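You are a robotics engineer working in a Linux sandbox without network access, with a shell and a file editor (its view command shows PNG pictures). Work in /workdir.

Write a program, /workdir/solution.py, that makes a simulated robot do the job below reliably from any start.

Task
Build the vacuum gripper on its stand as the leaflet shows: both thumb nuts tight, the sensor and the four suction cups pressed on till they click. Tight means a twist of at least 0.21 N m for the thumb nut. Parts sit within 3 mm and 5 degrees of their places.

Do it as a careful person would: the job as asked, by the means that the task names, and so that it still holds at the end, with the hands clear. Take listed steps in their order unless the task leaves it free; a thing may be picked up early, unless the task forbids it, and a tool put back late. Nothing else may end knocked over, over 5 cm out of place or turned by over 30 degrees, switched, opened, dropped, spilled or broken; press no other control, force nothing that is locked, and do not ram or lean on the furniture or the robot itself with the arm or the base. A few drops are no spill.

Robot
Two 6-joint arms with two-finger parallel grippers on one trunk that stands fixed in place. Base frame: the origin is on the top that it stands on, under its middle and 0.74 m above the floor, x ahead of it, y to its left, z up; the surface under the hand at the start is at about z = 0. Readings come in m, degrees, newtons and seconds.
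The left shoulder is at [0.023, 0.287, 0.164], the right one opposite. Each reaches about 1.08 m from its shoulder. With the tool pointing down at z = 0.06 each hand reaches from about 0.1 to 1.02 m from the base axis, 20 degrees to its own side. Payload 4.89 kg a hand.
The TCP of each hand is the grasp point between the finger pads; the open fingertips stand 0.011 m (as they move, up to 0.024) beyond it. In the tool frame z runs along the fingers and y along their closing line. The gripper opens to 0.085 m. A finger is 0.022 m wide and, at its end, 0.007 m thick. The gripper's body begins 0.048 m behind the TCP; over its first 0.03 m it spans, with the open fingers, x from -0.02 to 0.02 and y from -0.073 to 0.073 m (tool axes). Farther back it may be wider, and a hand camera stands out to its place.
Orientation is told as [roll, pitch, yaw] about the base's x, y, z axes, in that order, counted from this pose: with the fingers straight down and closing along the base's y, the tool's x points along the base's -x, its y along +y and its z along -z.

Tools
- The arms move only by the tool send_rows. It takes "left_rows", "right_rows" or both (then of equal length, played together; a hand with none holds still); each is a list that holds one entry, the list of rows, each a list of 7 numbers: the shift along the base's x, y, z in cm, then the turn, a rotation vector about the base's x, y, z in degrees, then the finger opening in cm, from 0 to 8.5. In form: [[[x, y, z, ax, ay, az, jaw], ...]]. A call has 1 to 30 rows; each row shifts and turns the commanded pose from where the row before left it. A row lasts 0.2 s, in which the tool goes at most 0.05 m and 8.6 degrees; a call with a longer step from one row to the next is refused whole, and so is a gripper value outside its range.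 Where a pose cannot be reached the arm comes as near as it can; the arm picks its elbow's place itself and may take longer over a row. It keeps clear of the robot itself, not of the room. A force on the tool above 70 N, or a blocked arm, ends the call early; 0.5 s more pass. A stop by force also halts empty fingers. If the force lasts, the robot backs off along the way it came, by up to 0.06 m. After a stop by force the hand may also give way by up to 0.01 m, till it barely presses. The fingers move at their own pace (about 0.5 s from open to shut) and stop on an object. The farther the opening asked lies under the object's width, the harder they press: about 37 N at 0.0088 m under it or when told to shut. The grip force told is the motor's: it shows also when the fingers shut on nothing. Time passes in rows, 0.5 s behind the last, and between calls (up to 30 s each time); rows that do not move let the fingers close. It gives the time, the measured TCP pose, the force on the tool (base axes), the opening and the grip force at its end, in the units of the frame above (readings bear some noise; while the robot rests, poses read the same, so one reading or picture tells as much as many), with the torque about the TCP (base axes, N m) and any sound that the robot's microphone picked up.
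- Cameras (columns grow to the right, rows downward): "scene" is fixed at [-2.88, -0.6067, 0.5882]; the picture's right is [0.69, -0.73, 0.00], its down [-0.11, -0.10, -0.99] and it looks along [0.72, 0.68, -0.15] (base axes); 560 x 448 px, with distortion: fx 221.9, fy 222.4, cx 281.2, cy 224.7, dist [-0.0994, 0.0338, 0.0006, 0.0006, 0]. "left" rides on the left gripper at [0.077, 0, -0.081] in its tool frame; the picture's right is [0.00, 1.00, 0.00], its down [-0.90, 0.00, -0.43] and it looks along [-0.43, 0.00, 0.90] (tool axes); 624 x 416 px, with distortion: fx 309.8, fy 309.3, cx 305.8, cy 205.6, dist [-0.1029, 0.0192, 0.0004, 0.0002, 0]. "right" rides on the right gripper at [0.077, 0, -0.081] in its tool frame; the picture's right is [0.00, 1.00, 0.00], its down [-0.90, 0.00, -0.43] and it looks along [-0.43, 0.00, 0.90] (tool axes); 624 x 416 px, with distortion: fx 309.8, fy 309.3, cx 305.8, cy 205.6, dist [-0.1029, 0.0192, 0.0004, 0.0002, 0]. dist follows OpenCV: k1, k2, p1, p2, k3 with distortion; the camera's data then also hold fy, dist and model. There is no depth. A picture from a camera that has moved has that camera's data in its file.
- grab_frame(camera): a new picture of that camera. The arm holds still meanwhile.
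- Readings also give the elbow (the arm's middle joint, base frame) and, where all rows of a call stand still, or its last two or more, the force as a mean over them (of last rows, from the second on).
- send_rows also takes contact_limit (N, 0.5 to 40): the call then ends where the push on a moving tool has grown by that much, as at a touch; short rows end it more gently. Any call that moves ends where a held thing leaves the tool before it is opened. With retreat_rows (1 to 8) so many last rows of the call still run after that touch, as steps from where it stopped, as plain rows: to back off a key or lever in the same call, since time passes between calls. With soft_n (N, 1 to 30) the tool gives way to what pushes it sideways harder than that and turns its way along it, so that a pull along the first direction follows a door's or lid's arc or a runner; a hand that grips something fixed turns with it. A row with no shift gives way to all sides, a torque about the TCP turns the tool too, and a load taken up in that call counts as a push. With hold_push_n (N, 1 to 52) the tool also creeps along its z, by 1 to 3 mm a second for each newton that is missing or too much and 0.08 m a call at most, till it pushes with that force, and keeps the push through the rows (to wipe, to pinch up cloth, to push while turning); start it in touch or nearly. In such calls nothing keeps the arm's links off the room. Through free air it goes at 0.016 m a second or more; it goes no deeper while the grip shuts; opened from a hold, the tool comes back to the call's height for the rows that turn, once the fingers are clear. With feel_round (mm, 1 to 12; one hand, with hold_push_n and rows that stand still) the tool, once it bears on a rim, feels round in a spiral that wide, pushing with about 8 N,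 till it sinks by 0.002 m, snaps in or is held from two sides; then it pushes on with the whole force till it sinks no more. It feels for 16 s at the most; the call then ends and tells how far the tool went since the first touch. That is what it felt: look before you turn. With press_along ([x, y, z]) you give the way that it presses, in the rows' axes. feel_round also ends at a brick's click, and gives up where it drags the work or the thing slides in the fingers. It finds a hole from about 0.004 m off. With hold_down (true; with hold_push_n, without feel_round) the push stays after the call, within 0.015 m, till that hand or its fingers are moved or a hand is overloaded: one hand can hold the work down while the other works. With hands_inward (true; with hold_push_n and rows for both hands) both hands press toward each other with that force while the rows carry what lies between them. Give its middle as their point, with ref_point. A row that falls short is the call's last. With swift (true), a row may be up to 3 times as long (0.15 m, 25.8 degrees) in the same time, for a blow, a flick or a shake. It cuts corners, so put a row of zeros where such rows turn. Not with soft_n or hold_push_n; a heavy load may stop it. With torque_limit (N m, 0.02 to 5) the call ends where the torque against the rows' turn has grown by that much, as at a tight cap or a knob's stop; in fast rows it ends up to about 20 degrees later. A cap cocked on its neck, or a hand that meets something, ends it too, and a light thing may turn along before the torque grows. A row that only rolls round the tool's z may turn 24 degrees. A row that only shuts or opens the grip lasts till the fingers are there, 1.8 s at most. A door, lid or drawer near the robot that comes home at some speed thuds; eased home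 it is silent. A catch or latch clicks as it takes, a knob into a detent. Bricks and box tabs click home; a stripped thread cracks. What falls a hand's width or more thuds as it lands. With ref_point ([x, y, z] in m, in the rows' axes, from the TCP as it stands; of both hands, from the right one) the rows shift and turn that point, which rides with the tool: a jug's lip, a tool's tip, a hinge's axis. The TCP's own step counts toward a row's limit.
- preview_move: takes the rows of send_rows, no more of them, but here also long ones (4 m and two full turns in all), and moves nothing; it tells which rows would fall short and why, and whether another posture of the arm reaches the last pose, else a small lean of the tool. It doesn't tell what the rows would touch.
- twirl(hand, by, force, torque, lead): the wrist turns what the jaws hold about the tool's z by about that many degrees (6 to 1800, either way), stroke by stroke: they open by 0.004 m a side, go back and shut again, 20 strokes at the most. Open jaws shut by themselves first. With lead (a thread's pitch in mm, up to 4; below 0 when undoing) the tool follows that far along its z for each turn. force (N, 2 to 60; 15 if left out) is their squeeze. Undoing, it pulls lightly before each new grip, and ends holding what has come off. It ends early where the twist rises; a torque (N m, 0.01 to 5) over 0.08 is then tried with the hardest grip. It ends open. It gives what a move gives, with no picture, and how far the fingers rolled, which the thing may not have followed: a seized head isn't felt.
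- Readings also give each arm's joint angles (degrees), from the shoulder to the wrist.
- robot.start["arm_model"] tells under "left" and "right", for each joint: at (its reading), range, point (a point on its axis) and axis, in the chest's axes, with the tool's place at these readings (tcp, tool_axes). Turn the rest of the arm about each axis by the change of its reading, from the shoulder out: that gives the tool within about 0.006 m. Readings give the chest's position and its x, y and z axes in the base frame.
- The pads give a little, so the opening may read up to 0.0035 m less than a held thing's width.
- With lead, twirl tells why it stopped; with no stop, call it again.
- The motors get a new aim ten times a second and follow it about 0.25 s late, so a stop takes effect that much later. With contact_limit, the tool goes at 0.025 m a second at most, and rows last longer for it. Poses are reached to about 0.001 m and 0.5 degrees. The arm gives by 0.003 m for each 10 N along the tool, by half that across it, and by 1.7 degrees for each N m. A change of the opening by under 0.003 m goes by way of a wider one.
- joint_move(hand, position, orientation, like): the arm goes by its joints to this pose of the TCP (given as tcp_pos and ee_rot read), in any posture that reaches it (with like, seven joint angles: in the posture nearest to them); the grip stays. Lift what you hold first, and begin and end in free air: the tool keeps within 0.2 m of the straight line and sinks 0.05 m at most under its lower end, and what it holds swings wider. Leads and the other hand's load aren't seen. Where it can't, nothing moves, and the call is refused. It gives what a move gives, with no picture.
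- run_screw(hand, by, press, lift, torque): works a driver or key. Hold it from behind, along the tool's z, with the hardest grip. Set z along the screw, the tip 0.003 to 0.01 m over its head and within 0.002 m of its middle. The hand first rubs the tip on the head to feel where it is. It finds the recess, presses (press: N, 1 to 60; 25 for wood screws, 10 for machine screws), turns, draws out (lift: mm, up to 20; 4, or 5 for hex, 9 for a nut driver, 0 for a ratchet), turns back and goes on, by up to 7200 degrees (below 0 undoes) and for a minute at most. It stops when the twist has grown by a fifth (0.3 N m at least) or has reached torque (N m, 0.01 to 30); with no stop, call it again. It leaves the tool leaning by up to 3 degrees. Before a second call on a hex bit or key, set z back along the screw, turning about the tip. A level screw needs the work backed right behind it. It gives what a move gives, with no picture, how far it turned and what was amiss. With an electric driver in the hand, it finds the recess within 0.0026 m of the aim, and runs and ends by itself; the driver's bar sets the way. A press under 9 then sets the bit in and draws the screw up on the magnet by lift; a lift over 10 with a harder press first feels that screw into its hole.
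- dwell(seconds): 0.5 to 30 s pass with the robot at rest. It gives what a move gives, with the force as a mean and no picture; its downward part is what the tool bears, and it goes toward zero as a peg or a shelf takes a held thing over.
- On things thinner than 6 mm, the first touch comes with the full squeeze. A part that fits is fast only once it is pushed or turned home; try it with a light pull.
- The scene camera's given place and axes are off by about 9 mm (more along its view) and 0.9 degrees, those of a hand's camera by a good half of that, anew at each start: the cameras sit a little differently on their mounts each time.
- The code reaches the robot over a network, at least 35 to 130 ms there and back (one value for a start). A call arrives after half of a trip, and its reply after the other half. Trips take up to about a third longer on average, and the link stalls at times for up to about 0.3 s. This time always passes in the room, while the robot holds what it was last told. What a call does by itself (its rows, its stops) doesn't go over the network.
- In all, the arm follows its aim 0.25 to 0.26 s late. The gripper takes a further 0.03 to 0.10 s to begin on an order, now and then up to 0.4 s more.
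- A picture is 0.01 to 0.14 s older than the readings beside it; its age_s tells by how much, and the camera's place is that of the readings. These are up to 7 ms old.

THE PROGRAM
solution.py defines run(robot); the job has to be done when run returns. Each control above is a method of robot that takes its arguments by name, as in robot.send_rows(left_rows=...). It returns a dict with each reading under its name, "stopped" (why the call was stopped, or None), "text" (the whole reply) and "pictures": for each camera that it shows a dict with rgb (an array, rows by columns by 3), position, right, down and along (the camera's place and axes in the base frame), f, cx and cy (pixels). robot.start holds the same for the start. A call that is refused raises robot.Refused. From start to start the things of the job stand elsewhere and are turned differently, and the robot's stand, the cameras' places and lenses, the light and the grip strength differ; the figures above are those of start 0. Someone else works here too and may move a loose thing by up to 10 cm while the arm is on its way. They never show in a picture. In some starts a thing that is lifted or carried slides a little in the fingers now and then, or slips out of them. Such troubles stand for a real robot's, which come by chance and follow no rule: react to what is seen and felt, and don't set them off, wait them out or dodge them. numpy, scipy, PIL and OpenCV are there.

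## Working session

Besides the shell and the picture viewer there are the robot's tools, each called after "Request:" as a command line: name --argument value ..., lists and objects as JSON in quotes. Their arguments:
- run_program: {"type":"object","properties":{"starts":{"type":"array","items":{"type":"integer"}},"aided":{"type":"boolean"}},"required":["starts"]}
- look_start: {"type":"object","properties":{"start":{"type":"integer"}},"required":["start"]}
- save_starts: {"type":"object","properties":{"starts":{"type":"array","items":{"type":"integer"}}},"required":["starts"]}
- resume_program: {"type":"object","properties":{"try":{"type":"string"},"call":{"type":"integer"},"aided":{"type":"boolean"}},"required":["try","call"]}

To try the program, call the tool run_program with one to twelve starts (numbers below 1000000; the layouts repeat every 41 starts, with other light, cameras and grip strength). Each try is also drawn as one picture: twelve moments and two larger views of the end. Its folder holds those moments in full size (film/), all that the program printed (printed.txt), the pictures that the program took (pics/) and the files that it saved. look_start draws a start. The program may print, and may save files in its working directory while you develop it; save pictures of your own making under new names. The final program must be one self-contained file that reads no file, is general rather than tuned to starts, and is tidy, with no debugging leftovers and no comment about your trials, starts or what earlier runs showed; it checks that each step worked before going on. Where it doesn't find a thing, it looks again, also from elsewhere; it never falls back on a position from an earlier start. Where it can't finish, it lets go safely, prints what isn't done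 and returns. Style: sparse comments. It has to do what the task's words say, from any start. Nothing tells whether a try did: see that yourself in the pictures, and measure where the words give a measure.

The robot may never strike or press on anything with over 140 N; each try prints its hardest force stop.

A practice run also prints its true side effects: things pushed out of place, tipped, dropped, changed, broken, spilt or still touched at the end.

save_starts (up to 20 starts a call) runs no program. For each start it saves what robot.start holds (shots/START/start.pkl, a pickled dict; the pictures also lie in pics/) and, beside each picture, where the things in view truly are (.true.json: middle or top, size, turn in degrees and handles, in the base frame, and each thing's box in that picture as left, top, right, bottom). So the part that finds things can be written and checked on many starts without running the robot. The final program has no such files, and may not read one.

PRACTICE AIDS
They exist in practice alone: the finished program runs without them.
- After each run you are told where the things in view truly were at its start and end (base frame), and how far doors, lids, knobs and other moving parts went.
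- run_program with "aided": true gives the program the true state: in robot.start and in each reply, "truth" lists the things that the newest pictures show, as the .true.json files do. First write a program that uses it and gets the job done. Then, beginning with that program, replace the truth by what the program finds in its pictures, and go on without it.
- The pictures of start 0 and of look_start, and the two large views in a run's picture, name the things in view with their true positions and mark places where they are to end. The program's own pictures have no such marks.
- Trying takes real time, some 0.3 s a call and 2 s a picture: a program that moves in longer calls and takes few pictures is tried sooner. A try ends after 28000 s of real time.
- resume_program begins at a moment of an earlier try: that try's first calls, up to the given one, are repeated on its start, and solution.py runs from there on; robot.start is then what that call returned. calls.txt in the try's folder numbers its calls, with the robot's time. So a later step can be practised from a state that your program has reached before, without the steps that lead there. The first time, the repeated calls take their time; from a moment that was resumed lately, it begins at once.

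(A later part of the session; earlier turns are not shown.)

```bash
cd /workdir && cat src/b_vision.py
```

```text
# ---------------------------------------------------------------- vision

CELL, BEHIND = 0.004, -1e3
GRID = np.stack(np.meshgrid(np.arange(-0.12, 0.78, CELL), np.arange(-0.95, 0.95, CELL), indexing="ij"), -1)
Seen = namedtuple("Seen", "kind pose score")
first = itemgetter(0)


def camera_of(picture):
    u, _, vt = np.linalg.svd(np.array([picture["right"], picture["down"], picture["along"]]).T)
    return Pose(picture["position"], u @ vt)


class View:
    """A hand camera's picture. The mount (shift and turn of the camera) is shared by all its views."""

    def __init__(self, picture, mount, robot_balls):
        self.rgb = picture["rgb"].astype(np.float32)
        self.given, self.mount = camera_of(picture), mount
        self.focal = np.array([picture["f"], picture["fy"]])
        self.middle, self.dist = np.array([picture["cx"], picture["cy"]]), picture["dist"]
        self.clear = self.free_of(*robot_balls)
        self.colours = self.classify()

    def camera(self, mount=None):
        mount = self.mount if mount is None else mount
        return self.given @ Pose(mount[:3], rotvec(mount[3:]))

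    def project(self, points, mount=None):
        local = self.camera(mount).inverse()(points)
        x, y = np.moveaxis(local[..., :2] / np.maximum(local[..., 2:], 1e-3), -1, 0)
        k1, k2, p1, p2 = self.dist[:4]
        r2 = x * x + y * y
        gain = 1 + k1 * np.minimum(r2, 2.5) + k2 * np.minimum(r2, 2.5) ** 2
        bent = np.stack([x * gain + 2 * p1 * x * y + p2 * (r2 + 2 * x * x),
                         y * gain + p1 * (r2 + 2 * y * y) + 2 * p2 * x * y], -1)
        return np.where(local[..., 2:] > 1e-3, bent * self.focal + self.middle, BEHIND)

    def onto(self, column, row, z):
        """The point at height z that a pixel shows."""
        camera = self.camera()
        pixel = (np.array([[[column, row]]], float) - self.middle) / self.focal
        ray = camera.R @ np.r_[cv2.undistortPoints(pixel, np.eye(3), np.array(self.dist, float)).ravel(), 1]
        return camera.p + ray * (z - camera.p[2]) / min(ray[2], -1e-3)

    def cover(self, pieces):
        """The pixels that convex point sets cover."""
        mask = np.zeros(self.rgb.shape[:2], np.uint8)
        pixels = np.clip(16 * self.project(np.vstack(pieces)), -5e4, 5e4)
        for piece in np.split(pixels, np.cumsum([len(points) for points in pieces[:-1]])):
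            piece = piece[(piece != 16 * BEHIND).any(1)]
            if len(piece) > 2:
                cv2.fillConvexPoly(mask, cv2.convexHull(piece.astype(np.int32)), 1, shift=4)
        return mask

    def beside(self, blocks):
        return 1 - self.cover([block_points(b) for b in blocks]) if blocks else 1

    def free_of(self, centres, radii):
        """The pixels that the robot's spheres do not cover."""
        camera = self.camera()
        rims = []
        for centre, radius in zip(centres, radii):
            ray = centre - camera.p
            if ray @ camera.R[:, 2] > 1.3 * radius:
                axes = np.linalg.svd(ray[None])[2][[1, 2, 0]]
                rim = centre + circle(0, 0, 0, 1.1 * radius + 0.003, 16)[0] @ axes
                if (camera.inverse()(rim)[:, 2] > 0.005).all():
                    rims.append(rim)
        return 1 - self.cover(rims).astype(np.float32)

    def classify(self):
        """Colour masks, with the table's own colour as the white balance."""
        smooth = cv2.GaussianBlur(self.rgb, (0, 0), 0.8) + 2
        r, g, b = np.moveaxis(smooth, -1, 0)
        bluish = (b > 1.25 * r) & (b > g) & (g > r) & (b > 50)
        table = np.median(smooth[bluish], 0) if bluish.mean() > 0.02 else np.array([90, 115, 138])
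        r, g, b = np.moveaxis(np.log(smooth / table), -1, 0)
        red, blue = r - g, b - g
        warm, violet = 0.75 * red - 0.66 * blue, 0.66 * red + 0.75 * blue
        grey = (warm > 0.11) & (warm < 0.55) & (abs(violet) < 0.13)
        masks = {
            "table": (abs(warm) < 0.11) & (abs(violet) < 0.08) & (abs(g) < 0.9),
            "grey": grey, "paper": grey & (g > 0.15),
            "green": (violet < -0.35) & (red < 0.1),
            "orange": (red > 0.42) & (blue < -0.55) & (red < 1.1),
            "red": (red > 0.85) & (blue > -0.5),
            "blue": blue > 0.16,
        }
        masks = {name: mask * self.clear for name, mask in masks.items()}
        return dict(masks, clear=self.clear)

    def sample(self, names, points):
        pixels = self.project(points).astype(np.float32)
        pixels = pixels.reshape(-1, pixels.shape[-2], 2)
        return [cv2.remap(self.colours[name], pixels, None, cv2.INTER_LINEAR).reshape(points.shape[:-1])
                for name in names]

    def from_above(self, names, z):
        """The masks as maps of the table's grid, for things at height z."""
        return self.sample(names, np.dstack([GRID, np.full(GRID.shape[:2], z)]))

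    def evidence(self, kind, known, alike):
        """Positive where a pixel shows such a part, negative where it shows the ground.

        Within the known blocks metal counts for nothing, within those that look alike no colour does."""
        c = self.colours
        metal = cv2.morphologyEx(c["grey"], cv2.MORPH_CLOSE, np.ones((3, 3)))
        metal = cv2.morphologyEx(metal, cv2.MORPH_OPEN, np.ones((4, 4))) * self.beside(known)
        own = {"cup": c["green"], "sensor": np.max([c["blue"], c["red"], 0.5 * metal], 0),
               "nut": metal, "frame": c["orange"]}[kind]
        ground = np.maximum(c["table"], c["orange"]) * (0.4 if kind == "nut" else 0.8) + 0.2
        return np.where(own > 0, own * self.beside(alike), -ground) * self.clear

    def contrast(self, pixels, normals):
        """The colour step across the given lines; 0 where the picture does not show them."""
        def colour(at):
            return np.stack([map_coordinates(self.rgb[..., c], [at[..., 1], at[..., 0]], order=1, mode="nearest")
                             for c in range(3)], -1)

        along = normals[..., ::-1] * [1, -1]
        step = sum(colour(pixels + k * along + 0.75 * normals) - colour(pixels + k * along - 0.75 * normals)
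                   for k in (-0.7, 0.7))
        return np.linalg.norm(step, axis=-1) / 2

    def shows(self, pixels):
        return map_coordinates(self.clear, [pixels[..., 1], pixels[..., 0]], order=0) > 0.5

    def edge_lines(self, kind, pose):
        """The model's edge points, their pixels and the edges' normals in the picture."""
        points, tangents = outline(kind, pose.inverse()(self.camera().p))
        pixels = self.project(pose(points))
        along = self.project(pose(points + 1e-4 * tangents)) - pixels + 1e-9
        return points, pixels, along[:, ::-1] * [1, -1] / np.linalg.norm(along, axis=1)[:, None]

    def match(self, kind, pose, reach):
        """Pairs the model's edge points with the strongest edges within reach (pixels)."""
        points, pixels, normals = self.edge_lines(kind, pose)
        offsets = np.arange(-reach, reach + 0.01, 0.25)
        profile = self.contrast(pixels[:, None] + offsets[:, None] * normals[:, None], normals[:, None])
        peak = profile[:, 1:-1].argmax(1) + 1
        a, b, c = (profile[np.arange(len(peak)), peak + k] for k in (-1, 0, 1))
        offset = offsets[peak] + 0.125 * (a - c) / np.minimum(a - 2 * b + c, -1e-6)
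        shown = self.shows(pixels)
        good = shown & (b > 6) & (b >= a) & (b >= c)
        support = np.sum(good & (abs(offset) < 0.8)) / max(shown.sum(), 0.6 * len(points))
        return (points[good], (pixels + offset[:, None] * normals)[good], normals[good]), support


def prism(corners, top, eye, spacing):
    """The silhouette of a slab whose corners run anticlockwise."""
    lines = []
    for a, b in zip(np.array(corners), np.roll(corners, -1, 0)):
        length = np.linalg.norm(b - a)
        along = np.r_[b - a, 0] / length
        facing = np.cross(along, UP)[:2] @ (eye[:2] - a) > 0
        steps = np.arange(0.004, length - 0.003, spacing)[:, None]
        lines.append((np.r_[a, 0 if facing else top] + steps * along, np.tile(along, (len(steps), 1))))
    return lines


def outline(kind, eye):
    """Points and tangents of the edges that a thing shows to an eye, in the thing's own axes."""
    if kind == "nut" and eye[2] < 0:
        lines = [circle(0, 0, 0.007, 0.0135, 40), circle(0, 0, 0, 0.009, 16), circle(0, 0, 0, 0.0042, 24)]
    elif kind == "nut":
        lines = [circle(0, 0, 0.019, 0.0135, 48), circle(0, 0, 0.019, 0.0042, 24)]
    elif kind == "sensor":
        lines = [circle(0, 0, 0.0372, 0.009, 40), circle(0, 0, 0.036, 0.0125, 32)]
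    elif kind == "cup":
        lines = [circle(0, 0, 0.0415, 0.0228, 60), circle(0, 0, 0.035, 0.004, 24)]
    elif kind == "frame":
        half = [(-0.09, -0.017), (0.09, -0.017), (0.09, -0.07), (0.12, -0.07), (0.12, 0.07), (0.09, 0.07)]
        lines = prism(half + [(-x, -y) for x, y in half], BAR_TOP, eye, 0.005)
        lines += [circle(x, 0, BAR_TOP, 0.0046, 16) for x in (-STUD_X, STUD_X)]
        lines += [circle(x, y, BAR_TOP, 0.0024, 10) for x in (-0.105, 0.105) for y in (-0.009, 0.009)]
    else:
        points, tangents = circle(0, 0, DISC_TOP, DISC_RADIUS, 120)
        away = points[:, :2] @ eye[:2] < DISC_RADIUS ** 2
        lines = [(points[away], tangents[away])]
        for points, tangents in prism([(-0.08, -0.05), (0.08, -0.05), (0.08, 0.05), (-0.08, 0.05)], 0.006, eye, 0.004):
            crossing = points + (eye - points) * ((DISC_TOP - points[:, 2:]) / (eye[2] - points[:, 2:]))
            free = np.hypot(*crossing.T[:2]) > DISC_RADIUS + 0.006
            lines.append((points[free], tangents[free]))
    return np.vstack([line[0] for line in lines]), np.vstack([line[1] for line in lines])


def misfit(view, matches, pose, mount=None):
    points, pixels, normals = matches
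    return ((view.project(pose(points), mount) - pixels) * normals).sum(1)


def robust_fit(residual, size, softness):
    return least_squares(residual, np.zeros(size), loss="cauchy", f_scale=softness, x_scale=1e-3, max_nfev=25).x


ROUND, FLAT, FREE = (0.02, 0.02, 0, 0, 0, 0), (0.02, 0.02, 0, 0, 0, 0.2), (0.02, 0.02, 0.02, 0.2, 0.2, 0.2)


def refine(views, kind, pose, freedom, reaches=(3, 1.5, 1.5)):
    """Fits a thing's edges to the pictures. The freedom is how far each of its six coordinates may give."""
    free = np.flatnonzero(freedom)
    start, spread = pose, np.array(freedom)[free]

    def moved(x):
        step = np.zeros(6)
        step[free] = x
        return pose.stepped(step)

    for reach in reaches:
        matches = [view.match(kind, pose, reach)[0] for view in views]
        drift = start.step_to(pose)[free]
        pose = moved(robust_fit(
            lambda x: np.concatenate([misfit(v, m, moved(x)) for v, m in zip(views, matches)]
                                     + [0.3 * (drift + x) / spread]), len(free), reach / 5))
    return pose, float(np.mean([view.match(kind, pose, 1.5)[1] for view in views]))


def locate(view, kind, guess, spread, turns=(0.0,)):
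    """Searches round a guess for a thing that lies flat, then fits it."""
    step = 1.2 * np.linalg.norm(guess.p - view.camera().p) / view.focal[0]
    axis = np.arange(-spread, spread + step, step)
    shifts = np.array([(x, y, 0) for x, y in product(axis, axis)])
    best = (-1.0, guess)
    for angle in turns:
        pose = Pose(guess.p, turn(angle) @ guess.R)
        points, _, normals = view.edge_lines(kind, pose)
        few = slice(None, None, 1 + len(points) // 90)
        pixels = view.project(pose(points[few]) + shifts[:, None])
        scores = (np.sqrt(np.minimum(view.contrast(pixels, normals[few]), 40)) * view.shows(pixels)).mean(1)
        if scores.max() > best[0]:
            best = (scores.max(), pose.shifted(shifts[scores.argmax()]))
    return refine([view], kind, best[1], FLAT if kind in ("frame", "stand") else ROUND)


def calibrate(views, poses, kind):
    """Finds the camera's mount and the thing's pose from views of it, each with its own fitted pose."""
    mount = views[0].mount
    pose = poses[0]
    spread = np.array([0.005] * 3 + [0.01] * 3)

    def moved(x):
        return pose.stepped(np.r_[x[6:8], 0, 0, 0, x[8]])

    for reach in (4, 3, 1.5, 1.5):
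        matches = [view.match(kind, own, reach)[0] for view, own in zip(views, poses)]
        x = robust_fit(
            lambda x: np.concatenate([misfit(v, m, moved(x), mount + x[:6]) for v, m in zip(views, matches)]
                                     + [0.3 * (mount + x[:6]) / spread]), 9, 5.0 if reach > 3 else reach / 5)
        mount += x[:6]
        pose = moved(x)
        poses = [pose] * len(views)
    return pose, float(np.median([view.match(kind, pose, 1.5)[1] for view in views]))


def find_slide(before, after, kind, held):
    """How far a held part has slid down its axis between two pictures, and how well they then agree."""
    shape = SHAPES[kind]
    axis = np.linspace(-1.05, 1.05, 160) * shape.radius
    top = np.stack(np.meshgrid(axis, axis, BAR_TOP if kind == "frame" else shape.height - 0.001), -1).reshape(-1, 3)
    top = top[(block_distance(top, blocks_of(kind, flat(0, 0))) < 0.001) & before.shows(before.project(held(top)))]

    def textures(view, slides):
        light = np.log(view.rgb + 10)
        detail = cv2.GaussianBlur(light, (0, 0), 1) - cv2.GaussianBlur(light, (0, 0), 3)
        pixels = view.project(held(top - slides[:, None, None] * UP)).astype(np.float32)
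        return cv2.remap(detail, pixels, None, cv2.INTER_LINEAR).reshape(len(slides), -1)

    slides = np.arange(-0.012, 0.022, 0.0005)
    agreement = np.corrcoef(textures(before, np.zeros(1)), textures(after, slides))[0, 1:]
    return slides[agreement.argmax()], agreement.max()


def silhouette_score(views, evidence, kind, pose):
    """How much of a part's silhouette the pictures bear out, from -1 to 1."""
    pieces = [pose(points) for points in pieces_of(kind)]
    return np.mean([cv2.mean(image, view.cover(pieces))[0] for view, image in zip(views, evidence)])


def fit_silhouette(views, evidence, kind, pose, steps, rounds):
    """A pattern search, in ever smaller steps, for the pose whose silhouette holds the most evidence."""
    middle = Pose(SHAPES[kind].height / 2 * UP)
    pose = pose @ middle

    def worth(candidate):
        candidate = candidate @ middle.inverse()
        pieces = [candidate(points) for points in pieces_of(kind)]
        masks = [view.cover(pieces) for view in views]
        return sum(cv2.mean(image, mask)[0] * cv2.countNonZero(mask) for image, mask in zip(evidence, masks))

    moves = [sign * move for move in np.diag(steps) if move.any() for sign in (1, -1)]
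    best = worth(pose)
    for scale in 0.5 ** np.arange(rounds):
        for _ in range(6):
            before = best
            for move in moves:
                value = worth(pose.stepped(scale * move))
                if value > best:
                    best, pose = value, pose.stepped(scale * move)
            if best == before:
                break
    return best, pose @ middle.inverse()


def lies_overturned(views, nut):
    """A nut's silhouette is much the same either way up; its edges are not."""
    fits = [sum(locate(view, "nut", pose, 0.006)[1] for view in views) for pose in (nut, overturned("nut", nut))]
    return fits[1] > fits[0]


def find_fallen(views, evidence, kind, near, levels):
    """A part's pose, whatever way up it lies on one of the levels. The frame may lie askew on other things."""
    shape = SHAPES[kind]
    spots = np.mgrid[-0.06:0.06:0.003, -0.06:0.06:0.003, 0:1].reshape(3, -1).T + [*near[:2], 0]
    sizes = [int(1.6 * shape.radius * view.focal[0] / np.linalg.norm(near - view.camera().p)) | 1 for view in views]
    blurred = [cv2.blur(np.maximum(image, 0), (size, size)) for image, size in zip(evidence, sizes)]
    steps = np.array([0.01, 0.01, 0, 0, 0, 0.2] if kind == "frame" else [0.004, 0.004, 0, 0, 0, 0.3])
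    fits = []
    for level in levels:
        points = spots + (level + shape.height / 2) * UP
        votes = sum(map_coordinates(image, view.project(points).T[::-1], order=1) for view, image in zip(views, blurred))
        point = points[(votes - 2 * np.linalg.norm(points - near, axis=1)).argmax()]
        for tilt in shape.tilts:
            for yaw in np.arange(8 if tilt % 180 or kind == "frame" else 1) * np.pi / 4:
                pose = flat(0, 0, yaw) @ tipped(np.radians(tilt))
                pose = laid(kind, pose.shifted(point - middle_of(kind, pose)), level)
                fits.append(fit_silhouette(views, evidence, kind, pose, steps, 2))
    fits = [fit_silhouette(views, evidence, kind, pose, steps / 3, 3) for _, pose in sorted(fits, key=first)[-4:]]
    pose = max(fits, key=first)[1]
    if kind == "frame":
        askew = fit_silhouette(views, evidence, kind, pose, np.array([0.006] * 3 + [0.1] * 3), 4)[1]
        fits = [refine(views, kind, *start, (6, 3, 1.5)) for start in ((pose, FLAT), (askew, FREE))]
        return fits[fits[1][1] > fits[0][1] + 0.1][0]
    if kind == "nut" and way_up(pose) != 1 and lies_overturned(views, pose):
        return overturned(kind, pose)
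    return pose


def stands_out(views, evidence, kind, pose):
    """Whether the pictures show the part's colour within its silhouette and little of it just outside."""
    middle = middle_of(kind, pose)
    rims = [view.cover([middle + 1.7 * (points_of(kind, pose) - middle)])
            - view.cover([middle + 1.2 * (points_of(kind, pose) - middle)]) for view in views]
    outside = np.mean([cv2.mean(np.maximum(image, 0), rim)[0] for image, rim in zip(evidence, rims)])
    return silhouette_score(views, evidence, kind, pose) - outside > 0.3


def find_patches(view, image, kind):
    """Places where the evidence shows something of about a part's size."""
    mask = cv2.morphologyEx((image > 0.6).astype(np.uint8), cv2.MORPH_OPEN, np.ones((3, 3)))
    _, _, stats, centres = cv2.connectedComponentsWithStats(cv2.dilate(mask, np.ones((3, 3))))
    for area, centre in zip(stats[1:, cv2.CC_STAT_AREA], centres[1:]):
        point = view.onto(*centre, 0.018)
        if area > 40 and -0.15 < point[0] < 0.76 and abs(point[1]) < 0.85:
            expected = view.cover([piece + point * [1, 1, 0] for piece in pieces_of(kind)]).sum()
            around = view.sample(["table", "orange"], circle(*point, SHAPES[kind].radius + 0.015, 48)[0])
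            if 0.2 * expected < area < 2.5 * expected and (kind != "nut" or sum(around).mean() > 0.35):
                yield point


def kernel(inside, extent, yaw=0.0):
    """An averaging kernel over the region inside(x, y), turned by yaw."""
    n = int(extent / CELL) + 1
    a, b = CELL * np.mgrid[-n:n + 1, -n:n + 1]
    mask = inside(np.cos(yaw) * a + np.sin(yaw) * b, np.cos(yaw) * b - np.sin(yaw) * a).astype(np.float32)
    return mask / mask.sum()


def mean_over(image, weights):
    return cv2.filter2D(image, -1, weights, borderType=cv2.BORDER_CONSTANT)


def find_small(view):
    """Cups, nuts, the sensor and its rest: patches of their colour and size with bare table round them."""
    found = []
    eye = view.camera().p
    for kind, colour, z, radius in (("cup", "green", 0.028, 0.023), ("sensor", "blue", 0.027, 0.0125),
                                    ("nut", "grey", 0.014, 0.015), ("rest", "grey", 0.008, 0.026)):
        mask = cv2.morphologyEx(view.colours[colour].astype(np.uint8), cv2.MORPH_CLOSE, np.ones((3, 3), np.uint8))
        for contour in cv2.findContours(mask, cv2.RETR_EXTERNAL, cv2.CHAIN_APPROX_SIMPLE)[0]:
            cv2.fillPoly(mask, [cv2.convexHull(contour) if kind == "sensor" else contour], 1)
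        depth = cv2.GaussianBlur(cv2.distanceTransform(mask, cv2.DIST_L2, cv2.DIST_MASK_PRECISE), (0, 0), 0.7)
        for row, column in np.argwhere((depth > 3) & (depth == maximum_filter(depth, 11))):
            point = view.onto(column, row, z)
            steep = apart(point, eye) / eye[2]
            size = (depth[row, column] + 0.3) * view.camera().inverse()(point)[2] / view.focal[0] / radius
            if steep > 1.3 or not 0.7 < size < 1.35:
                continue
            inner, near, far = (circle(*point, r, 48)[0] for r in (0.7 * radius, radius + 0.004, radius + 0.02))
            if kind != "sensor" and view.sample([colour], inner)[0].mean() < 0.7:
                continue
            table, clear, same = (m.mean() for m in view.sample(["table", "clear", colour], far))
            bare = table / max(clear, 0.6)
            inside = (abs(view.project(far) / view.middle - 1) < 1).all()
            if inside and bare > 0.45 and same < 0.2 and view.sample(["clear"], near)[0].mean() > 0.8:
                found.append(Seen(kind, flat(*point[:2]), bare - 0.4 * steep))
    return found


def blend(views, names, z):
    """Maps of how often a cell shows each colour, among the views that see it."""
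    *sums, count = sum(np.array(view.from_above(list(names) + ["clear"], z)) for view in views)
    return [total / np.maximum(count, 1) for total in sums]


def best_template(kind, layers, extent, yaws, valid=True):
    """The flat pose at which the weighted means of the maps over their regions sum highest."""
    best = Seen(kind, None, 0.0)
    for yaw in yaws:
        score = valid * sum(weight * mean_over(image, kernel(inside, extent, yaw)) for image, inside, weight in layers)
        cell = np.unravel_index(score.argmax(), score.shape)
        if score[cell] > best.score:
            best = Seen(kind, flat(*GRID[cell], yaw), float(score[cell]))
    return best


def find_frame(views):
    def bars(x, y, margin=0.0):
        return np.any([(abs(x - c) < hx + margin) & (abs(y) < hy + margin) for c, hx, hy in FRAME_BARS], 0)

    orange, = blend(views, ["orange"], 0.012)
    layers = [(orange, bars, 1.0), (orange, lambda x, y: bars(x, y, 0.025) & ~bars(x, y, 0.008), -1.0)]
    return best_template("frame", layers, 0.175, np.radians(np.arange(0, 180, 4)))


def find_stand(views):
    grey, table = blend(views, ["grey", "table"], DISC_TOP)
    layers = [(grey, lambda x, y: np.hypot(x, y) < DISC_RADIUS, 0.6),
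              (table, lambda x, y: abs(np.hypot(x, y) - 0.085) < 0.015, 0.4)]
    return best_template("stand", layers, 0.1, [0.0])


def find_leaflet(views):
    """The middle of the leaflet's foot, with x pointing to its back."""
    paper, table = blend(views, ["paper", "table"], 0.0)
    layers = [(paper, lambda x, y: (x > 0) & (x < 0.03) & (abs(y) < 0.21), 0.5),
              (table, lambda x, y: (x < 0) & (x > -0.03) & (abs(y) < 0.21), 0.3),
              (table, lambda x, y: (abs(x - 0.015) < 0.02) & (abs(abs(y) - 0.235) < 0.02), 0.2)]
    return best_template("leaflet", layers, 0.26, np.radians(np.arange(-40, 41, 2.5)), GRID[..., 0] < 0.68)


def find_bins(views):
    red = sum(view.from_above(["red"], 0.07)[0] * view.from_above(["red"], 0.01)[0] for view in views) > 0.5
    red = cv2.morphologyEx(red.astype(np.uint8), cv2.MORPH_CLOSE, np.ones((15, 15), np.uint8))
    bins = []
    for contour in cv2.findContours(red, cv2.RETR_EXTERNAL, cv2.CHAIN_APPROX_SIMPLE)[0]:
        if cv2.contourArea(contour) * CELL ** 2 > 0.001:
            cells = GRID[contour[:, 0, 1], contour[:, 0, 0]].astype(np.float32)
            middle, size, angle = cv2.minAreaRect(cells)
            bins.append(block(flat(*middle, np.radians(angle)), 0, 0, size[0] / 2, size[1] / 2, 0.015, 0, 0.085))
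    return bins
```

```bash
cd /workdir && cat src/c_robot.py
```

```text
# ---------------------------------------------------------------- moving

OPEN, HOVER = 0.085, 0.12
PARKS = [np.radians([swing, -12, 97, 85, 90, 0]) for swing in (-55, -110, -160)]
ROOM = [block(flat(0, 0), 0, 0, 2, 2, 0, -1, 0), block(flat(0, 0), 1.77, 0, 1, 2, 0, -1, 2)]
Stance = namedtuple("Stance", "cost hand pose load park")


class Thing:
    def __init__(self, kind, pose, score=0.0, loose=True):
        self.kind, self.pose, self.score, self.loose = kind, pose, score, loose


def gap(centres, radii, other_centres, other_radii):
    distances = np.linalg.norm(centres[:, :, None] - other_centres[..., None, :, :], axis=-1)
    return (distances - radii[:, None] - other_radii).min((1, 2))


class Cell:
    """The robot, what it knows of the table, and moves that keep clear of it."""

    def __init__(self, robot):
        self.robot, self.state = robot, robot.start
        self.arms = {hand: Arm(hand, robot.start) for hand in HANDS}
        self.mounts = {hand: np.zeros(6) for hand in HANDS}
        self.jaws = dict.fromkeys(HANDS, OPEN)
        self.loads = dict.fromkeys(HANDS)  # held things, their poses in the tool's axes
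        self.things = []
        self.lost = None  # a thing that has to be looked for, at its last known pose
        self.furniture = [block(flat(0, 0), 0.85, 0, 0.5, 2, 0, 0, 0.27)]  # until the table has been seen
        self.sounds = []
        self.misses = []  # stances that did not work out
        self.random = np.random.default_rng(0)

    def call(self, control, **arguments):
        try:
            self.state = getattr(self.robot, control)(**arguments)
        except self.robot.Refused as refusal:
            raise Trouble(f"{control} was refused: {refusal}")
        self.sounds.append(str(self.state.get("heard") or ""))
        return self.state["stopped"]

    def tool(self, hand):
        R = Rotation.from_euler("xyz", self.state[hand + "_ee_rot"], degrees=True).as_matrix()
        return Pose(self.state[hand + "_tcp_pos"], R @ tool_rotation(0))

    def joints(self, hand):
        return np.radians(np.delete(self.state[hand + "_joint angles"], 2))

    def width(self, hand):
        return float(np.clip(self.state[hand + "_gripper_width"], 0, OPEN))

    def push(self, hand):
        return self.state[hand + "_wrist_force"][2]

    @staticmethod
    def other(hand):
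        return HANDS[1 - HANDS.index(hand)]

    @staticmethod
    def tool_balls(opening, load=None):
        if load is None:
            return gripper_balls(opening)
        balls = balls_of(load.kind)
        return np.vstack([gripper_balls(opening), np.c_[load.pose(balls[:, :3]), balls[:, 3]]])

    def blocks(self, without=None, extra=()):
        things = [t for t in self.things + list(extra) if t is not without]
        return ROOM + self.furniture + [b for t in things for b in blocks_of(t.kind, t.pose)]

    def body(self, hand, joints=None):
        """The spheres of an arm that stands still."""
        joints = self.joints(hand) if joints is None else joints
        centres, radii = self.arms[hand].balls(joints, self.tool_balls(self.width(hand), self.loads[hand]))
        return centres[0], radii

    def clearances(self, hand, joints, tool_balls, blocks, parked=None):
        """For rows of joint angles: the gap to the room, and the gap to the robot beyond what it must keep."""
        centres, radii = self.arms[hand].balls(joints, tool_balls)
        own = gap(centres[:, Arm.OUTER], radii[Arm.OUTER], centres[:, Arm.INNER], radii[Arm.INNER])
        table = (centres[..., 2] - radii)[:, Arm.WRIST_AND_PALM].min(1)
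        centres, radii = centres[:, 3:], radii[3:]
        other = gap(centres, radii, *self.body(self.other(hand), parked))
        mast = gap(centres, radii, MAST[:, :3], MAST[:, 3])
        return ((block_distance(centres, blocks) - radii).min(1),
                np.min([own - 0.04, other - 0.048, mast - 0.008, table - 0.004], 0))

    def follow(self, hand, poses, jaw=None, rest=0, **options):
        """Leads the tool through poses that lie a row apart; gives the reason of a stop."""
        if jaw is not None:
            self.jaws[hand] = jaw
        steps = [a.step_to(b) for a, b in zip([self.tool(hand)] + poses, poses)] + [np.zeros(6)] * rest
        rows = [[*map(float, np.r_[100 * s[:3], np.degrees(s[3:])]), 100 * self.jaws[hand]] for s in steps]
        for i in range(0, len(rows), 30):
            stopped = self.call("send_rows", **{hand + "_rows": [rows[i:i + 30]]}, **options)
            load = self.loads[hand]
            if load and self.width(hand) < 0.4 * span(load.kind, load.pose):
                self.loads[hand] = None
                self.lost = Thing(load.kind, flat(*self.tool(hand).p[:2]))
                raise Trouble(f"the {load.kind} slipped out of the fingers")
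            if stopped:
                return stopped
        return None

    def line(self, hand, goal, stride=0.025, **options):
        start = self.tool(hand)
        step = start.step_to(goal)
        count = int(max(np.linalg.norm(step[:3]) / stride, np.linalg.norm(step[3:]) / 0.1)) + 1
        return self.follow(hand, [start.stepped(step * (i + 1) / count) for i in range(count)], **options)

    def shift(self, hand, height, stride=0.025, **options):
        return self.line(hand, self.tool(hand).raised(height), stride, **options)

    def set_jaws(self, hand, opening):
        self.follow(hand, [], jaw=opening, rest=1)

    def expect(self, hand, goal, stopped):
        miss = self.tool(hand).step_to(goal)
        if stopped or np.linalg.norm(miss[:3]) > 0.008 or np.linalg.norm(miss[3:]) > 0.06:
            raise Trouble(f"the {hand} hand did not arrive ({stopped or 'out of reach'})")

    def reach(self, hand, goal, stride=0.025, **options):
        self.expect(hand, goal, self.line(hand, goal, stride, **options))

    def settle(self, hand, goal, tolerance=0.0004):
        for _ in range(6):
            self.reach(hand, goal, rest=2)
            miss = self.tool(hand).step_to(goal)
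            if np.hypot(*miss[:2]) < tolerance and np.linalg.norm(miss[3:]) < 15 * tolerance:
                return

    def sweep(self, hand, a, b):
        """Joint angles from a to b, a row apart."""
        _, tcp, axes = self.arms[hand].links(np.linspace(a, b, 9))
        travel = np.linalg.norm(np.diff(tcp, axis=0), axis=1).max() / 0.035
        twist = Rotation.from_matrix(axes[1:] @ axes[:-1].transpose(0, 2, 1)).magnitude().max() / 0.125
        return np.linspace(a, b, int(max(8 * travel, 8 * twist, abs(b - a).max() / 0.14)) + 2)[1:]

    def route(self, hand, goal, opening, thorough=False):
        """A free way through joint space, from a roadmap whose edges are checked as they are needed."""
        arm, start = self.arms[hand], self.joints(hand)
        balls, blocks = self.tool_balls(opening, self.loads[hand]), self.blocks()
        ends = np.array(self.clearances(hand, np.array([start, goal]), balls, blocks))
        needed = np.minimum(ends.min(1) - 0.002, (0.02, 0.015))[:, None]

        def free(joints):
            return (np.array(self.clearances(hand, joints, balls, blocks)) > needed).all(0)

        vias = [arm.solve(arm.pose(q).raised(h)) for q in (start, goal) for h in (0.06, 0.14, 0.24)]
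        for _ in range(60):
            swing, _, _, _, _, roll = start + self.random.uniform(-0.2, 1.2, 6) * (goal - start)
            shoulder, forearm = self.random.uniform((-0.4, 1.4), (0.5, 2.0))
            vias.append([swing + self.random.normal(0, 0.15), shoulder, forearm - shoulder, forearm, np.pi / 2, roll])
        if thorough:
            vias += [q + self.random.normal(0, spread, 6) for q in (start, goal) for spread in np.linspace(0.1, 0.5, 50)]
        vias = np.clip([q for q in vias if q is not None], *arm.limits.T)
        nodes = np.vstack([start, goal, vias[free(vias)]])
        costs = np.linalg.norm((nodes[:, None] - nodes) * [2, 2, 2, 1, 1, 0.5], axis=-1) + 0.1
        checked = set()
        for _ in range(600):
            lengths, before = shortest_path(costs, indices=0, return_predecessors=True)
            if np.isinf(lengths[1]):
                break
            edges, node = [], 1
            while node:
                edges.insert(0, (before[node], node))
                node = before[node]
            for a, b in edges:
                if (a, b) not in checked:
                    if not free(np.vstack([self.sweep(hand, nodes[a], nodes[b]), (nodes[a] + nodes[b]) / 2])).all():
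                        costs[a, b] = costs[b, a] = 0
                        break
                    checked.add((a, b))
            else:
                return np.vstack([self.sweep(hand, nodes[a], nodes[b]) for a, b in edges])
        if thorough:
            raise Trouble(f"no free way for the {hand} arm")
        return self.route(hand, goal, opening, thorough=True)

    def travel(self, hand, goal, jaw=None):
        arm = self.arms[hand]
        joints = arm.solve(goal)
        if joints is None:
            raise Trouble(f"the {hand} hand cannot reach there")
        path = self.route(hand, joints, max(self.width(hand), jaw or 0))
        _, tcp, axes = arm.links(path)
        error = arm.pose(self.joints(hand)).step_to(self.tool(hand))
        poses = [Pose(p, R).stepped(error * f) for p, R, f in zip(tcp, axes, np.linspace(1, 0, len(path) + 1)[1:])]
        self.expect(hand, goal, self.follow(hand, poses, jaw=jaw, rest=1))

    def parks(self, hand):
        """The free resting places of an arm, its present one first."""
        room = self.clearances(hand, np.array(PARKS), gripper_balls(OPEN), self.blocks())[0]
        return sorted((park for park, space in zip(PARKS, room) if space > 0.02),
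                      key=lambda park: abs(park - self.joints(hand)).max() > 0.05)

    def park(self, hand, joints):
        if abs(self.joints(hand) - joints).max() > 0.05:
            self.travel(hand, self.arms[hand].pose(joints))

    def go(self, stance, height=0.0, jaw=None):
        """Parks the idle arm and brings the other one over the stance."""
        idle = self.other(stance.hand)
        try:
            self.park(idle, stance.park)
        except Trouble:
            self.park(stance.hand, self.parks(stance.hand)[0])
            self.park(idle, stance.park)
        self.travel(stance.hand, stance.pose.backed(height), jaw)

    def stances(self, hands, options, blocks, heights=(0.0,), margin=0.002):
        """Of the options (a pose of the tool and its load) those that can be taken and left, the best first."""
        found = []
        parks = {hand: self.parks(self.other(hand)) for hand in hands}
        for hand, (pose, load) in product(hands, options):
            joints = [self.arms[hand].solve(pose.backed(h)) for h in heights]
            if any(q is None for q in joints):
                continue
            joints = np.array(joints)
            opening = opening_for(load.kind, load.pose) if load else OPEN
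            for rank, park in enumerate(parks[hand]):
                room, robot = (c.min() for c in self.clearances(hand, joints, gripper_balls(opening), blocks[1:], park))
                if load and room >= margin:
                    laden = self.clearances(hand, joints[np.array(heights) > 0.05], self.tool_balls(opening, load),
                                            blocks, park)
                    room, robot = min(room, laden[0].min()), min(robot, laden[1].min())
                if room < margin:
                    break
                if robot > 0:
                    cost = (0.6 * rank - 100 * min(room, 0.02) - 50 * min(robot, 0.03) + 0.25 * abs(joints[0, 5])
                            + 2 * abs(apart(pose.p, self.arms[hand].base) - 0.45) + 3 * (1 + pose.R[2, 2]))
                    cost += 2 * sum(h == hand and (abs(p.step_to(pose)) < [0.03] * 3 + [0.5] * 3).all()
                                    for h, p in self.misses)
                    found.append(Stance(cost, hand, pose, load, park))
                    break
        return sorted(found, key=first)

    def look(self, hand, at_load=False):
        picture = self.robot.grab_frame(camera=hand)["pictures"][hand]
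        own, other = self.body(hand), self.body(self.other(hand))
        if at_load:
            own = [part[:len(Arm.RADII) + len(gripper_balls(0))] for part in own]
        return View(picture, self.mounts[hand],
                    (np.vstack([own[0], other[0], MAST[:, :3]]), np.r_[own[1], other[1], MAST[:, 3]]))
```

```bash
cd /workdir && sed -n 1,330p src/d_job.py
```

```text
# ---------------------------------------------------------------- finding things

LOOKOUTS = [("left", 0.42, 0.42), ("left", 0.28, 0.14), ("left", 0.46, 0.1),
            ("right", 0.46, -0.16), ("right", 0.26, -0.16), ("right", 0.42, -0.5)]
MORE_LOOKOUTS = [("right", 0.25, -0.68), ("right", 0.17, -0.12), ("right", 0.5, -0.35), ("right", 0.3, 0.05),
                 ("left", 0.17, 0.12), ("left", 0.3, -0.15), ("left", 0.25, 0.68), ("left", 0.5, 0.25)]
# Each shot is a turn from the easiest yaw, a lean, a distance and a place across the picture.
CALIBRATION_SHOTS = [(-85, 10, 0.24, 0), (0, 20, 0.27, 0.5), (0, 0, 0.2, 0), (0, 20, 0.27, -0.5),
                     (85, 10, 0.24, 0), (45, 25, 0.34, 0)]
SEARCH_SHOTS = [(-70, -12, 0.25, 0), (0, 19, 0.25, 0), (0, 45, 0.28, 0), (70, -12, 0.25, 0)]


class Surveyor(Cell):
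    """Keeps the list of the things on the table."""

    def __init__(self, robot):
        super().__init__(robot)
        self.bare = np.zeros(GRID.shape[:2], bool)
        self.stand = self.frame = None
        self.cameras = {hand: self.tool(hand).inverse() @ camera_of(robot.start["pictures"][hand]) for hand in HANDS}

    def loose(self, kind=None):
        return [t for t in self.things if t.loose and kind in (None, t.kind)]

    def nearest_hands(self, point):
        return sorted(HANDS, key=lambda hand: apart(self.tool(hand).p, point))

    def sightings(self, view):
        """The small things in a picture, without look-alikes on the leaflet, the stand or the frame."""
        cover = self.furniture + [b for t in self.things if t.kind == "frame" or not t.loose or t.pose.p[2] > 0.001
                                  for b in blocks_of(t.kind, t.pose)]
        return [seen for seen in find_small(view) if in_sight(seen.pose.p + 0.012 * UP, view.camera().p, cover)]

    def evidence(self, view, kind, without=None):
        others = [t for t in self.things if t is not without]
        return view.evidence(kind, self.blocks(without)[len(ROOM):],
                             [b for b in self.furniture if b[-1] > 0.02]
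                             + [b for t in others if t.kind == kind for b in blocks_of(kind, t.pose)])

    def note(self, view):
        """Brings the list of loose things up to date."""
        self.bare |= view.from_above(["table"], 0.0)[0] > 0.5
        height = view.camera().p[2]
        for thing in self.loose():
            spot = circle(*middle_of(thing.kind, thing.pose), 0.008, 12)[0]
            if height < 0.35 and view.sample(["table"], spot)[0].mean() > 0.9:
                self.things.remove(thing)
        for seen in self.sightings(view):
            known = [t for t in self.loose(seen.kind) if apart(middle_of(t.kind, t.pose), seen.pose.p) < 0.035]
            if not known and seen.kind in SHAPES:
                self.things.append(Thing(seen.kind, seen.pose, seen.score - height))
            elif known and seen.score - height > known[0].score:
                known[0].pose, known[0].score = seen.pose, seen.score - height

    def look_from(self, hand, x, y, z=0.42):
        for yaw in np.radians([0, 30, -30, 60, -60, 90, -90]):
            for stance in self.stances([hand], [(Pose([x, y, z], tool_rotation(yaw, 0.4)), None)], self.blocks(),
                                       margin=0.03):
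                self.go(stance, jaw=OPEN)
                return [self.look(hand)]
        return []

    def views_of(self, hand, point, shots, screens=ROOM):
        """Pictures of a point that the screens do not hide."""
        arm, views = self.arms[hand], []
        easy = np.arctan2(*(point - arm.base)[1::-1]) - 0.3 * arm.mirror[1]
        for yaw, lean, distance, across in shots:
            for extra in (0, 0.4, -0.4, 0.8, -0.8):
                R = tool_rotation(easy + np.radians(yaw) + extra, np.radians(lean))
                pose = Pose(point - R @ self.cameras[hand](distance * np.array([across, -0.12, 1])), R)
                stances = self.stances([hand], [(pose, None)], self.blocks(), margin=0.015)
                if stances and in_sight(point, pose(self.cameras[hand].p), screens):
                    self.go(stances[0], jaw=OPEN)
                    self.follow(hand, [], rest=1)
                    views.append(self.look(hand))
                    break
        return views

    def survey(self):
        for hand in HANDS:
            self.shift(hand, max(0.42 - self.tool(hand).p[2], 0), jaw=OPEN)
        views = []
        for spots in (LOOKOUTS, MORE_LOOKOUTS):
            views += [view for spot in spots for view in self.look_from(*spot)]
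            stand, leaflet = find_stand(views), find_leaflet(views)
            if stand.score > 0.7 and leaflet.score > 0.65:
                break
        if stand.score <= 0.7:
            raise Trouble("the stand is not in sight")
        self.furniture = find_bins(views) + (blocks_of("leaflet", leaflet.pose) if leaflet.score > 0.5 else [])
        self.stand = Thing("stand", stand.pose, loose=False)
        self.things = [self.stand]
        nearest = min(views, key=lambda view: apart(view.camera().p, stand.pose.p))
        self.stand.pose = locate(nearest, "stand", stand.pose, 0.018, np.radians(np.arange(0, 180, 5)))[0]
        for hand in HANDS[::-1]:
            self.calibrate_camera(hand)
        for view in views:
            self.furniture += [b for s in self.sightings(view) if s.kind == "rest" for b in blocks_of("rest", s.pose)]
        frame = find_frame(views)
        if frame.score > 0.5:
            self.things.append(Thing("frame", frame.pose))
        for view in views:
            self.note(view)

    def calibrate_camera(self, hand):
        views = self.views_of(hand, self.stand.pose.p + DISC_TOP * UP, CALIBRATION_SHOTS)
        self.mounts[hand][:] = 0
        fits = [(view, *locate(view, "stand", self.stand.pose, 0.022, np.radians([-4, 0, 4]))) for view in views]
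        fits = [fit for fit in fits if fit[2] > 0.3]
        if len(fits) < 3:
            raise Trouble("too few clear views of the stand")
        pose, support = calibrate([fit[0] for fit in fits], [fit[1] for fit in fits], "stand")
        LOG("calibrated", hand, len(fits), pose.p, np.degrees(pose.yaw), support, self.mounts[hand])
        if support < 0.6:
            raise Trouble("the views of the stand disagree")
        if self.stand.score:
            pose = pose.stepped(pose.step_to(self.stand.pose) / 2)
        self.stand.pose, self.stand.score = pose, support

    def levels_near(self, point):
        """The heights at which a part may have come to lie."""
        tops = [(t, DISC_TOP if t.kind == "stand" else t.pose.p[2] + BAR_TOP)
                for t in self.things if t.kind in ("stand", "frame")]
        return [0.0] + [top for t, top in tops
                        if block_distance(np.r_[point[:2], top], blocks_of(t.kind, t.pose)) < 0.05]

    def examine(self, kind, point, former=None):
        """Looks at a place from several sides; gives the views, and the part if it lies there."""
        views, screens = [], self.blocks(former)[len(ROOM):]
        while block_distance(point, screens) < 0.004:
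            point = point + 0.005 * UP
        for hand in self.nearest_hands(point):
            if len(views) < 3:
                views += self.views_of(hand, point, SEARCH_SHOTS, screens)
        if former in self.things:
            self.things.remove(former)
        if views:
            evidence = [self.evidence(view, kind) for view in views]
            pose = find_fallen(views, evidence, kind, point, self.levels_near(point))
            LOG("examine", kind, point, len(views), middle_of(kind, pose), round(np.degrees(pose.tilt)), round(np.degrees(np.arctan2(*pose.R[1::-1, 2]))), round(silhouette_score(views, evidence, kind, pose), 2), stands_out(views, evidence, kind, pose))
            if stands_out(views, evidence, kind, pose):
                return views, Thing(kind, pose, 2.0)
        return views, None

    def search(self, kind, former=None):
        """Looks for a part that is not on the list: first where it last was, then all over the table."""
        places = [middle_of(kind, former.pose)] if former else []
        spots, visited = LOOKOUTS[::-1] + MORE_LOOKOUTS, 0
        while visited < min(len(places), 8) or spots:
            if visited < min(len(places), 8):
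                views, found = self.examine(kind, places[visited], None if visited else former)
                visited += 1
                if found:
                    self.things.append(found)
                if found or sum(t.kind == kind for t in self.things) >= SHAPES[kind].count:
                    return
            else:
                views = self.look_from(*spots.pop(0))
            for view in views:
                for point in find_patches(view, self.evidence(view, kind), kind):
                    if all(apart(point, place) > 0.035 for place in places):
                        places.append(point)


# ---------------------------------------------------------------- picking up and putting down

YAWS = np.radians(np.arange(-180, 180, 15))
LEANS = np.radians([0, 20, -20, 33, -29, 45, -37, -45, 54, 62])
LIFTS = (0.0, 0.03, 0.06, HOVER)


class Handler(Surveyor):
    """Moves loose parts."""

    def __init__(self, robot):
        super().__init__(robot)
        self.first_sight = None  # the held part's picture and pose when it was gripped

    def grasps(self, thing, hands, blocks, leans=(0.0,), ending=0):
        """Stances for gripping a part so that it can be set down upright (ending 0), on its side (1) or anyhow (2)."""
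        kind, pose = thing.kind, thing.pose
        yaws = YAWS[::12] if kind == "frame" else YAWS[::6] if way_up(pose) == 1 else YAWS
        tools = [grasp_of(kind, pose, yaw, lean) for yaw, lean in product(yaws, leans)]
        options = [(tool, Thing(kind, tool.inverse() @ pose)) for tool in tools]
        return self.stances(hands, [(tool, load) for tool, load in options
                                    if any(way_up(rest) <= ending for rest in rests(kind, load.pose))], blocks, LIFTS)

    def useful_grasps(self, thing, hands, blocks):
        """Grasps that bring a part a step nearer to its place."""
        if way_up(thing.pose):
            return self.grasps(thing, HANDS, blocks, LEANS, way_up(thing.pose) - 1)
        return self.grasps(thing, hands, blocks)

    def any_grasps(self, thing):
        blocks = self.blocks(thing)
        if way_up(thing.pose):
            return self.useful_grasps(thing, HANDS, blocks) or self.grasps(thing, HANDS, blocks, LEANS, 2)
        return self.grasps(thing, HANDS, blocks, LEANS[:6]) or self.grasps(thing, HANDS, blocks, LEANS[6:])

    def placings(self, hands, load, seat):
        """The stances in which a hand with this load sets it on a seat."""
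        middle = Pose(middle_of(load.kind, seat))
        tool = middle.inverse() @ seat @ load.pose.inverse()
        yaws = YAWS[::12] if load.kind == "frame" else YAWS
        return self.stances(hands, [(middle @ flat(0, 0, yaw) @ tool, load) for yaw in yaws], self.blocks(), LIFTS)

    def measure(self, hand, thing, spread):
        """Looks at a loose part from above; gives how far it lies from where it was thought to be."""
        view = self.look(hand)
        kind, before = thing.kind, thing.pose
        self.note(view)
        if thing.pose.upright:
            turns = np.radians([-6, -3, 0, 3, 6]) if kind == "frame" and spread > 0.01 else (0.0,)
            pose, support = locate(view, kind, thing.pose, spread, turns)
            good = support > 0.5 and not (kind == "nut" and lies_overturned([view], pose))
        else:
            pose, support = before, silhouette_score([view], [self.evidence(view, kind, thing)], kind, before)
            good = support > 0.15
        LOG("measure", kind, before.p, pose.p, round(support, 2), good)
        if not good or thing not in self.things:
            self.lost = thing
            raise Trouble(f"the {kind} does not lie as it did")
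        thing.pose, thing.score = pose, 2.0
        return apart(before.p, pose.p)

    def hover(self, thing, plan):
        """Brings a hand over a part by the best stance that plan gives; gives that hand and its future load."""
        for _ in range(3):
            stances = plan(thing)
            if not stances:
                raise Trouble(f"the {thing.kind} cannot be reached")
            _, hand, pose, load, park = stances[0]
            self.misses.append((hand, pose))
            self.go(stances[0], HOVER, OPEN if thing.kind == "frame" else opening_for(load.kind, load.pose))
            self.measure(hand, thing, 0.014)
            stances = self.stances([hand], [(thing.pose @ load.pose.inverse(), load)], self.blocks(thing), LIFTS)
            if stances and stances[0].park is park:
                return hand, load
        raise Trouble(f"no room for the fingers round the {thing.kind}")

    def pick(self, thing, plan):
        hand, load = self.hover(thing, plan)
        kind, grip, opening = thing.kind, load.pose.inverse(), opening_for(load.kind, load.pose)
        self.reach(hand, (thing.pose @ grip).backed(0.055), jaw=opening, rest=2)
        if self.measure(hand, thing, 0.005) > 0.004:
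            raise Trouble(f"the {kind} has moved")
        goal = thing.pose @ grip
        self.lost = thing  # until it is safe in the hand
        self.reach(hand, goal.backed(0.04))
        self.reach(hand, goal, 0.005, rest=1, contact_limit=6)
        self.set_jaws(hand, 0)
        LOG("picked", kind, hand, self.width(hand), span(kind, load.pose), 180 - round(np.degrees(goal.tilt)))
        if abs(self.width(hand) - span(kind, load.pose)) > (0.004 if thing.pose.upright else 0.01):
            self.set_jaws(hand, opening)
            raise Trouble(f"the fingers did not close on the {kind}")
        held = self.tool(hand).inverse() @ thing.pose
        held.p[1] = load.pose.p[1]
        self.things.remove(thing)
        self.lost, self.loads[hand] = None, Thing(kind, held)
        self.bare |= block_distance(np.dstack([GRID, 0 * self.bare]), blocks_of(kind, thing.pose)) < 0.02
        self.misses.clear()
        self.first_sight = self.look_at_load(hand), held
        self.reach(hand, goal.backed(HOVER), 0.02)
        return hand

    def look_at_load(self, hand):
        """A view in the tool's axes."""
        view = self.look(hand, at_load=True)
        view.given = self.cameras[hand]
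        return view

    def check_grip(self, hand):
        """Allows for a part that has slid down in the fingers; gives by how much since the last check."""
        load, (view, held) = self.loads[hand], self.first_sight
        slide, agreement = find_slide(view, self.look_at_load(hand), load.kind, held)
        LOG("grip", load.kind, round(1e3 * slide, 1), round(agreement, 2))
        if agreement < 0.28 or load.kind == "nut" and slide > 0.009:
            raise Trouble(f"the {load.kind} has shifted in the fingers")
        before, load.pose = load.pose, held @ Pose(-slide * UP)
        return np.linalg.norm(load.pose.p - before.p)

    def let_go(self, hand, pose, loose):
        load, self.loads[hand] = self.loads[hand], None
        thing = Thing(load.kind, pose, loose=loose)
        self.things.append(thing)
        self.set_jaws(hand, opening_for(load.kind, load.pose))
        self.withdraw(hand)
        return thing

    def withdraw(self, hand):
        start = self.tool(hand)
        self.follow(hand, [start.backed(d) for d in (0.005, 0.012, 0.022, 0.035, 0.05, 0.07, 0.095, HOVER)])

    def shadow(self):
        """The part of the table that the mounted frame covers."""
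        return Thing("frame", self.stand.pose)

    def free_spots(self, kind, near):
        """Poses on the bare table with room for the fingers, the nearest first."""
        large = kind == "frame"
        balls = balls_of(kind)
        places = GRID[::8, ::8].reshape(-1, 2)
        places = places[(places[:, 0] > 0.17) & (places[:, 0] < 0.6) & (abs(places[:, 1]) < 0.62)]
        spots = [flat(*place, yaw) for place in places for yaw in (np.arange(0, np.pi, np.pi / 6) if large else [0])
                 if min(apart(place, arm.base) for arm in self.arms.values()) > 0.29]
        points = np.array([spot(balls[:, :3]) for spot in spots])
        room = block_distance(points, self.blocks(extra=[] if large else [self.shadow()])[1:]) - balls[:, 3]
        bare = mean_over(self.bare.astype(np.float32), kernel(lambda x, y: np.hypot(x, y) < 0.04, 0.04))
        bare = map_coordinates(bare, np.moveaxis((points[..., :2] - GRID[0, 0]) / CELL, -1, 0), order=0)
        free = (room.min(1) > (0.02 if large else 0.043)) & (bare.min(1) > 0.95)
        return sorted(compress(spots, free), key=lambda spot: apart(spot.p, near))

    def put_down(self, hand, takers=HANDS):
        """Sets the held part, as upright as may be, on a free spot from which one of the takers can have it."""
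        load = self.loads[hand]
        kind = load.kind
        blocks = self.blocks(extra=[Thing("frame", self.stand.pose.raised(DISC_TOP))] * (kind != "frame"))
        for rest, spot in product(rests(kind, load.pose), self.free_spots(kind, self.tool(hand).p)[:150]):
            stances = self.placings([hand], load, spot @ rest)[:1 if rest.upright else 6]
            stance = next((s for s in stances if self.useful_grasps(Thing(kind, s.pose @ load.pose), takers, blocks)), None)
            if stance:
                self.go(stance, HOVER)
                self.note(self.look(hand))
                if any(apart(other.p, spot.p) < CELL for other in self.free_spots(kind, spot.p)):
                    break
        else:
            raise Trouble(f"no free spot for the {kind}")
        self.reach(hand, stance.pose.raised(0.04))
        self.shift(hand, -0.046, 0.002, contact_limit=4)
        LOG("put", kind, round(np.degrees(rest.tilt)), 180 - round(np.degrees(stance.pose.tilt)), spot.p, round(1e3 * (self.tool(hand).p[2] - stance.pose.p[2]), 1), self.state["stopped"])
```

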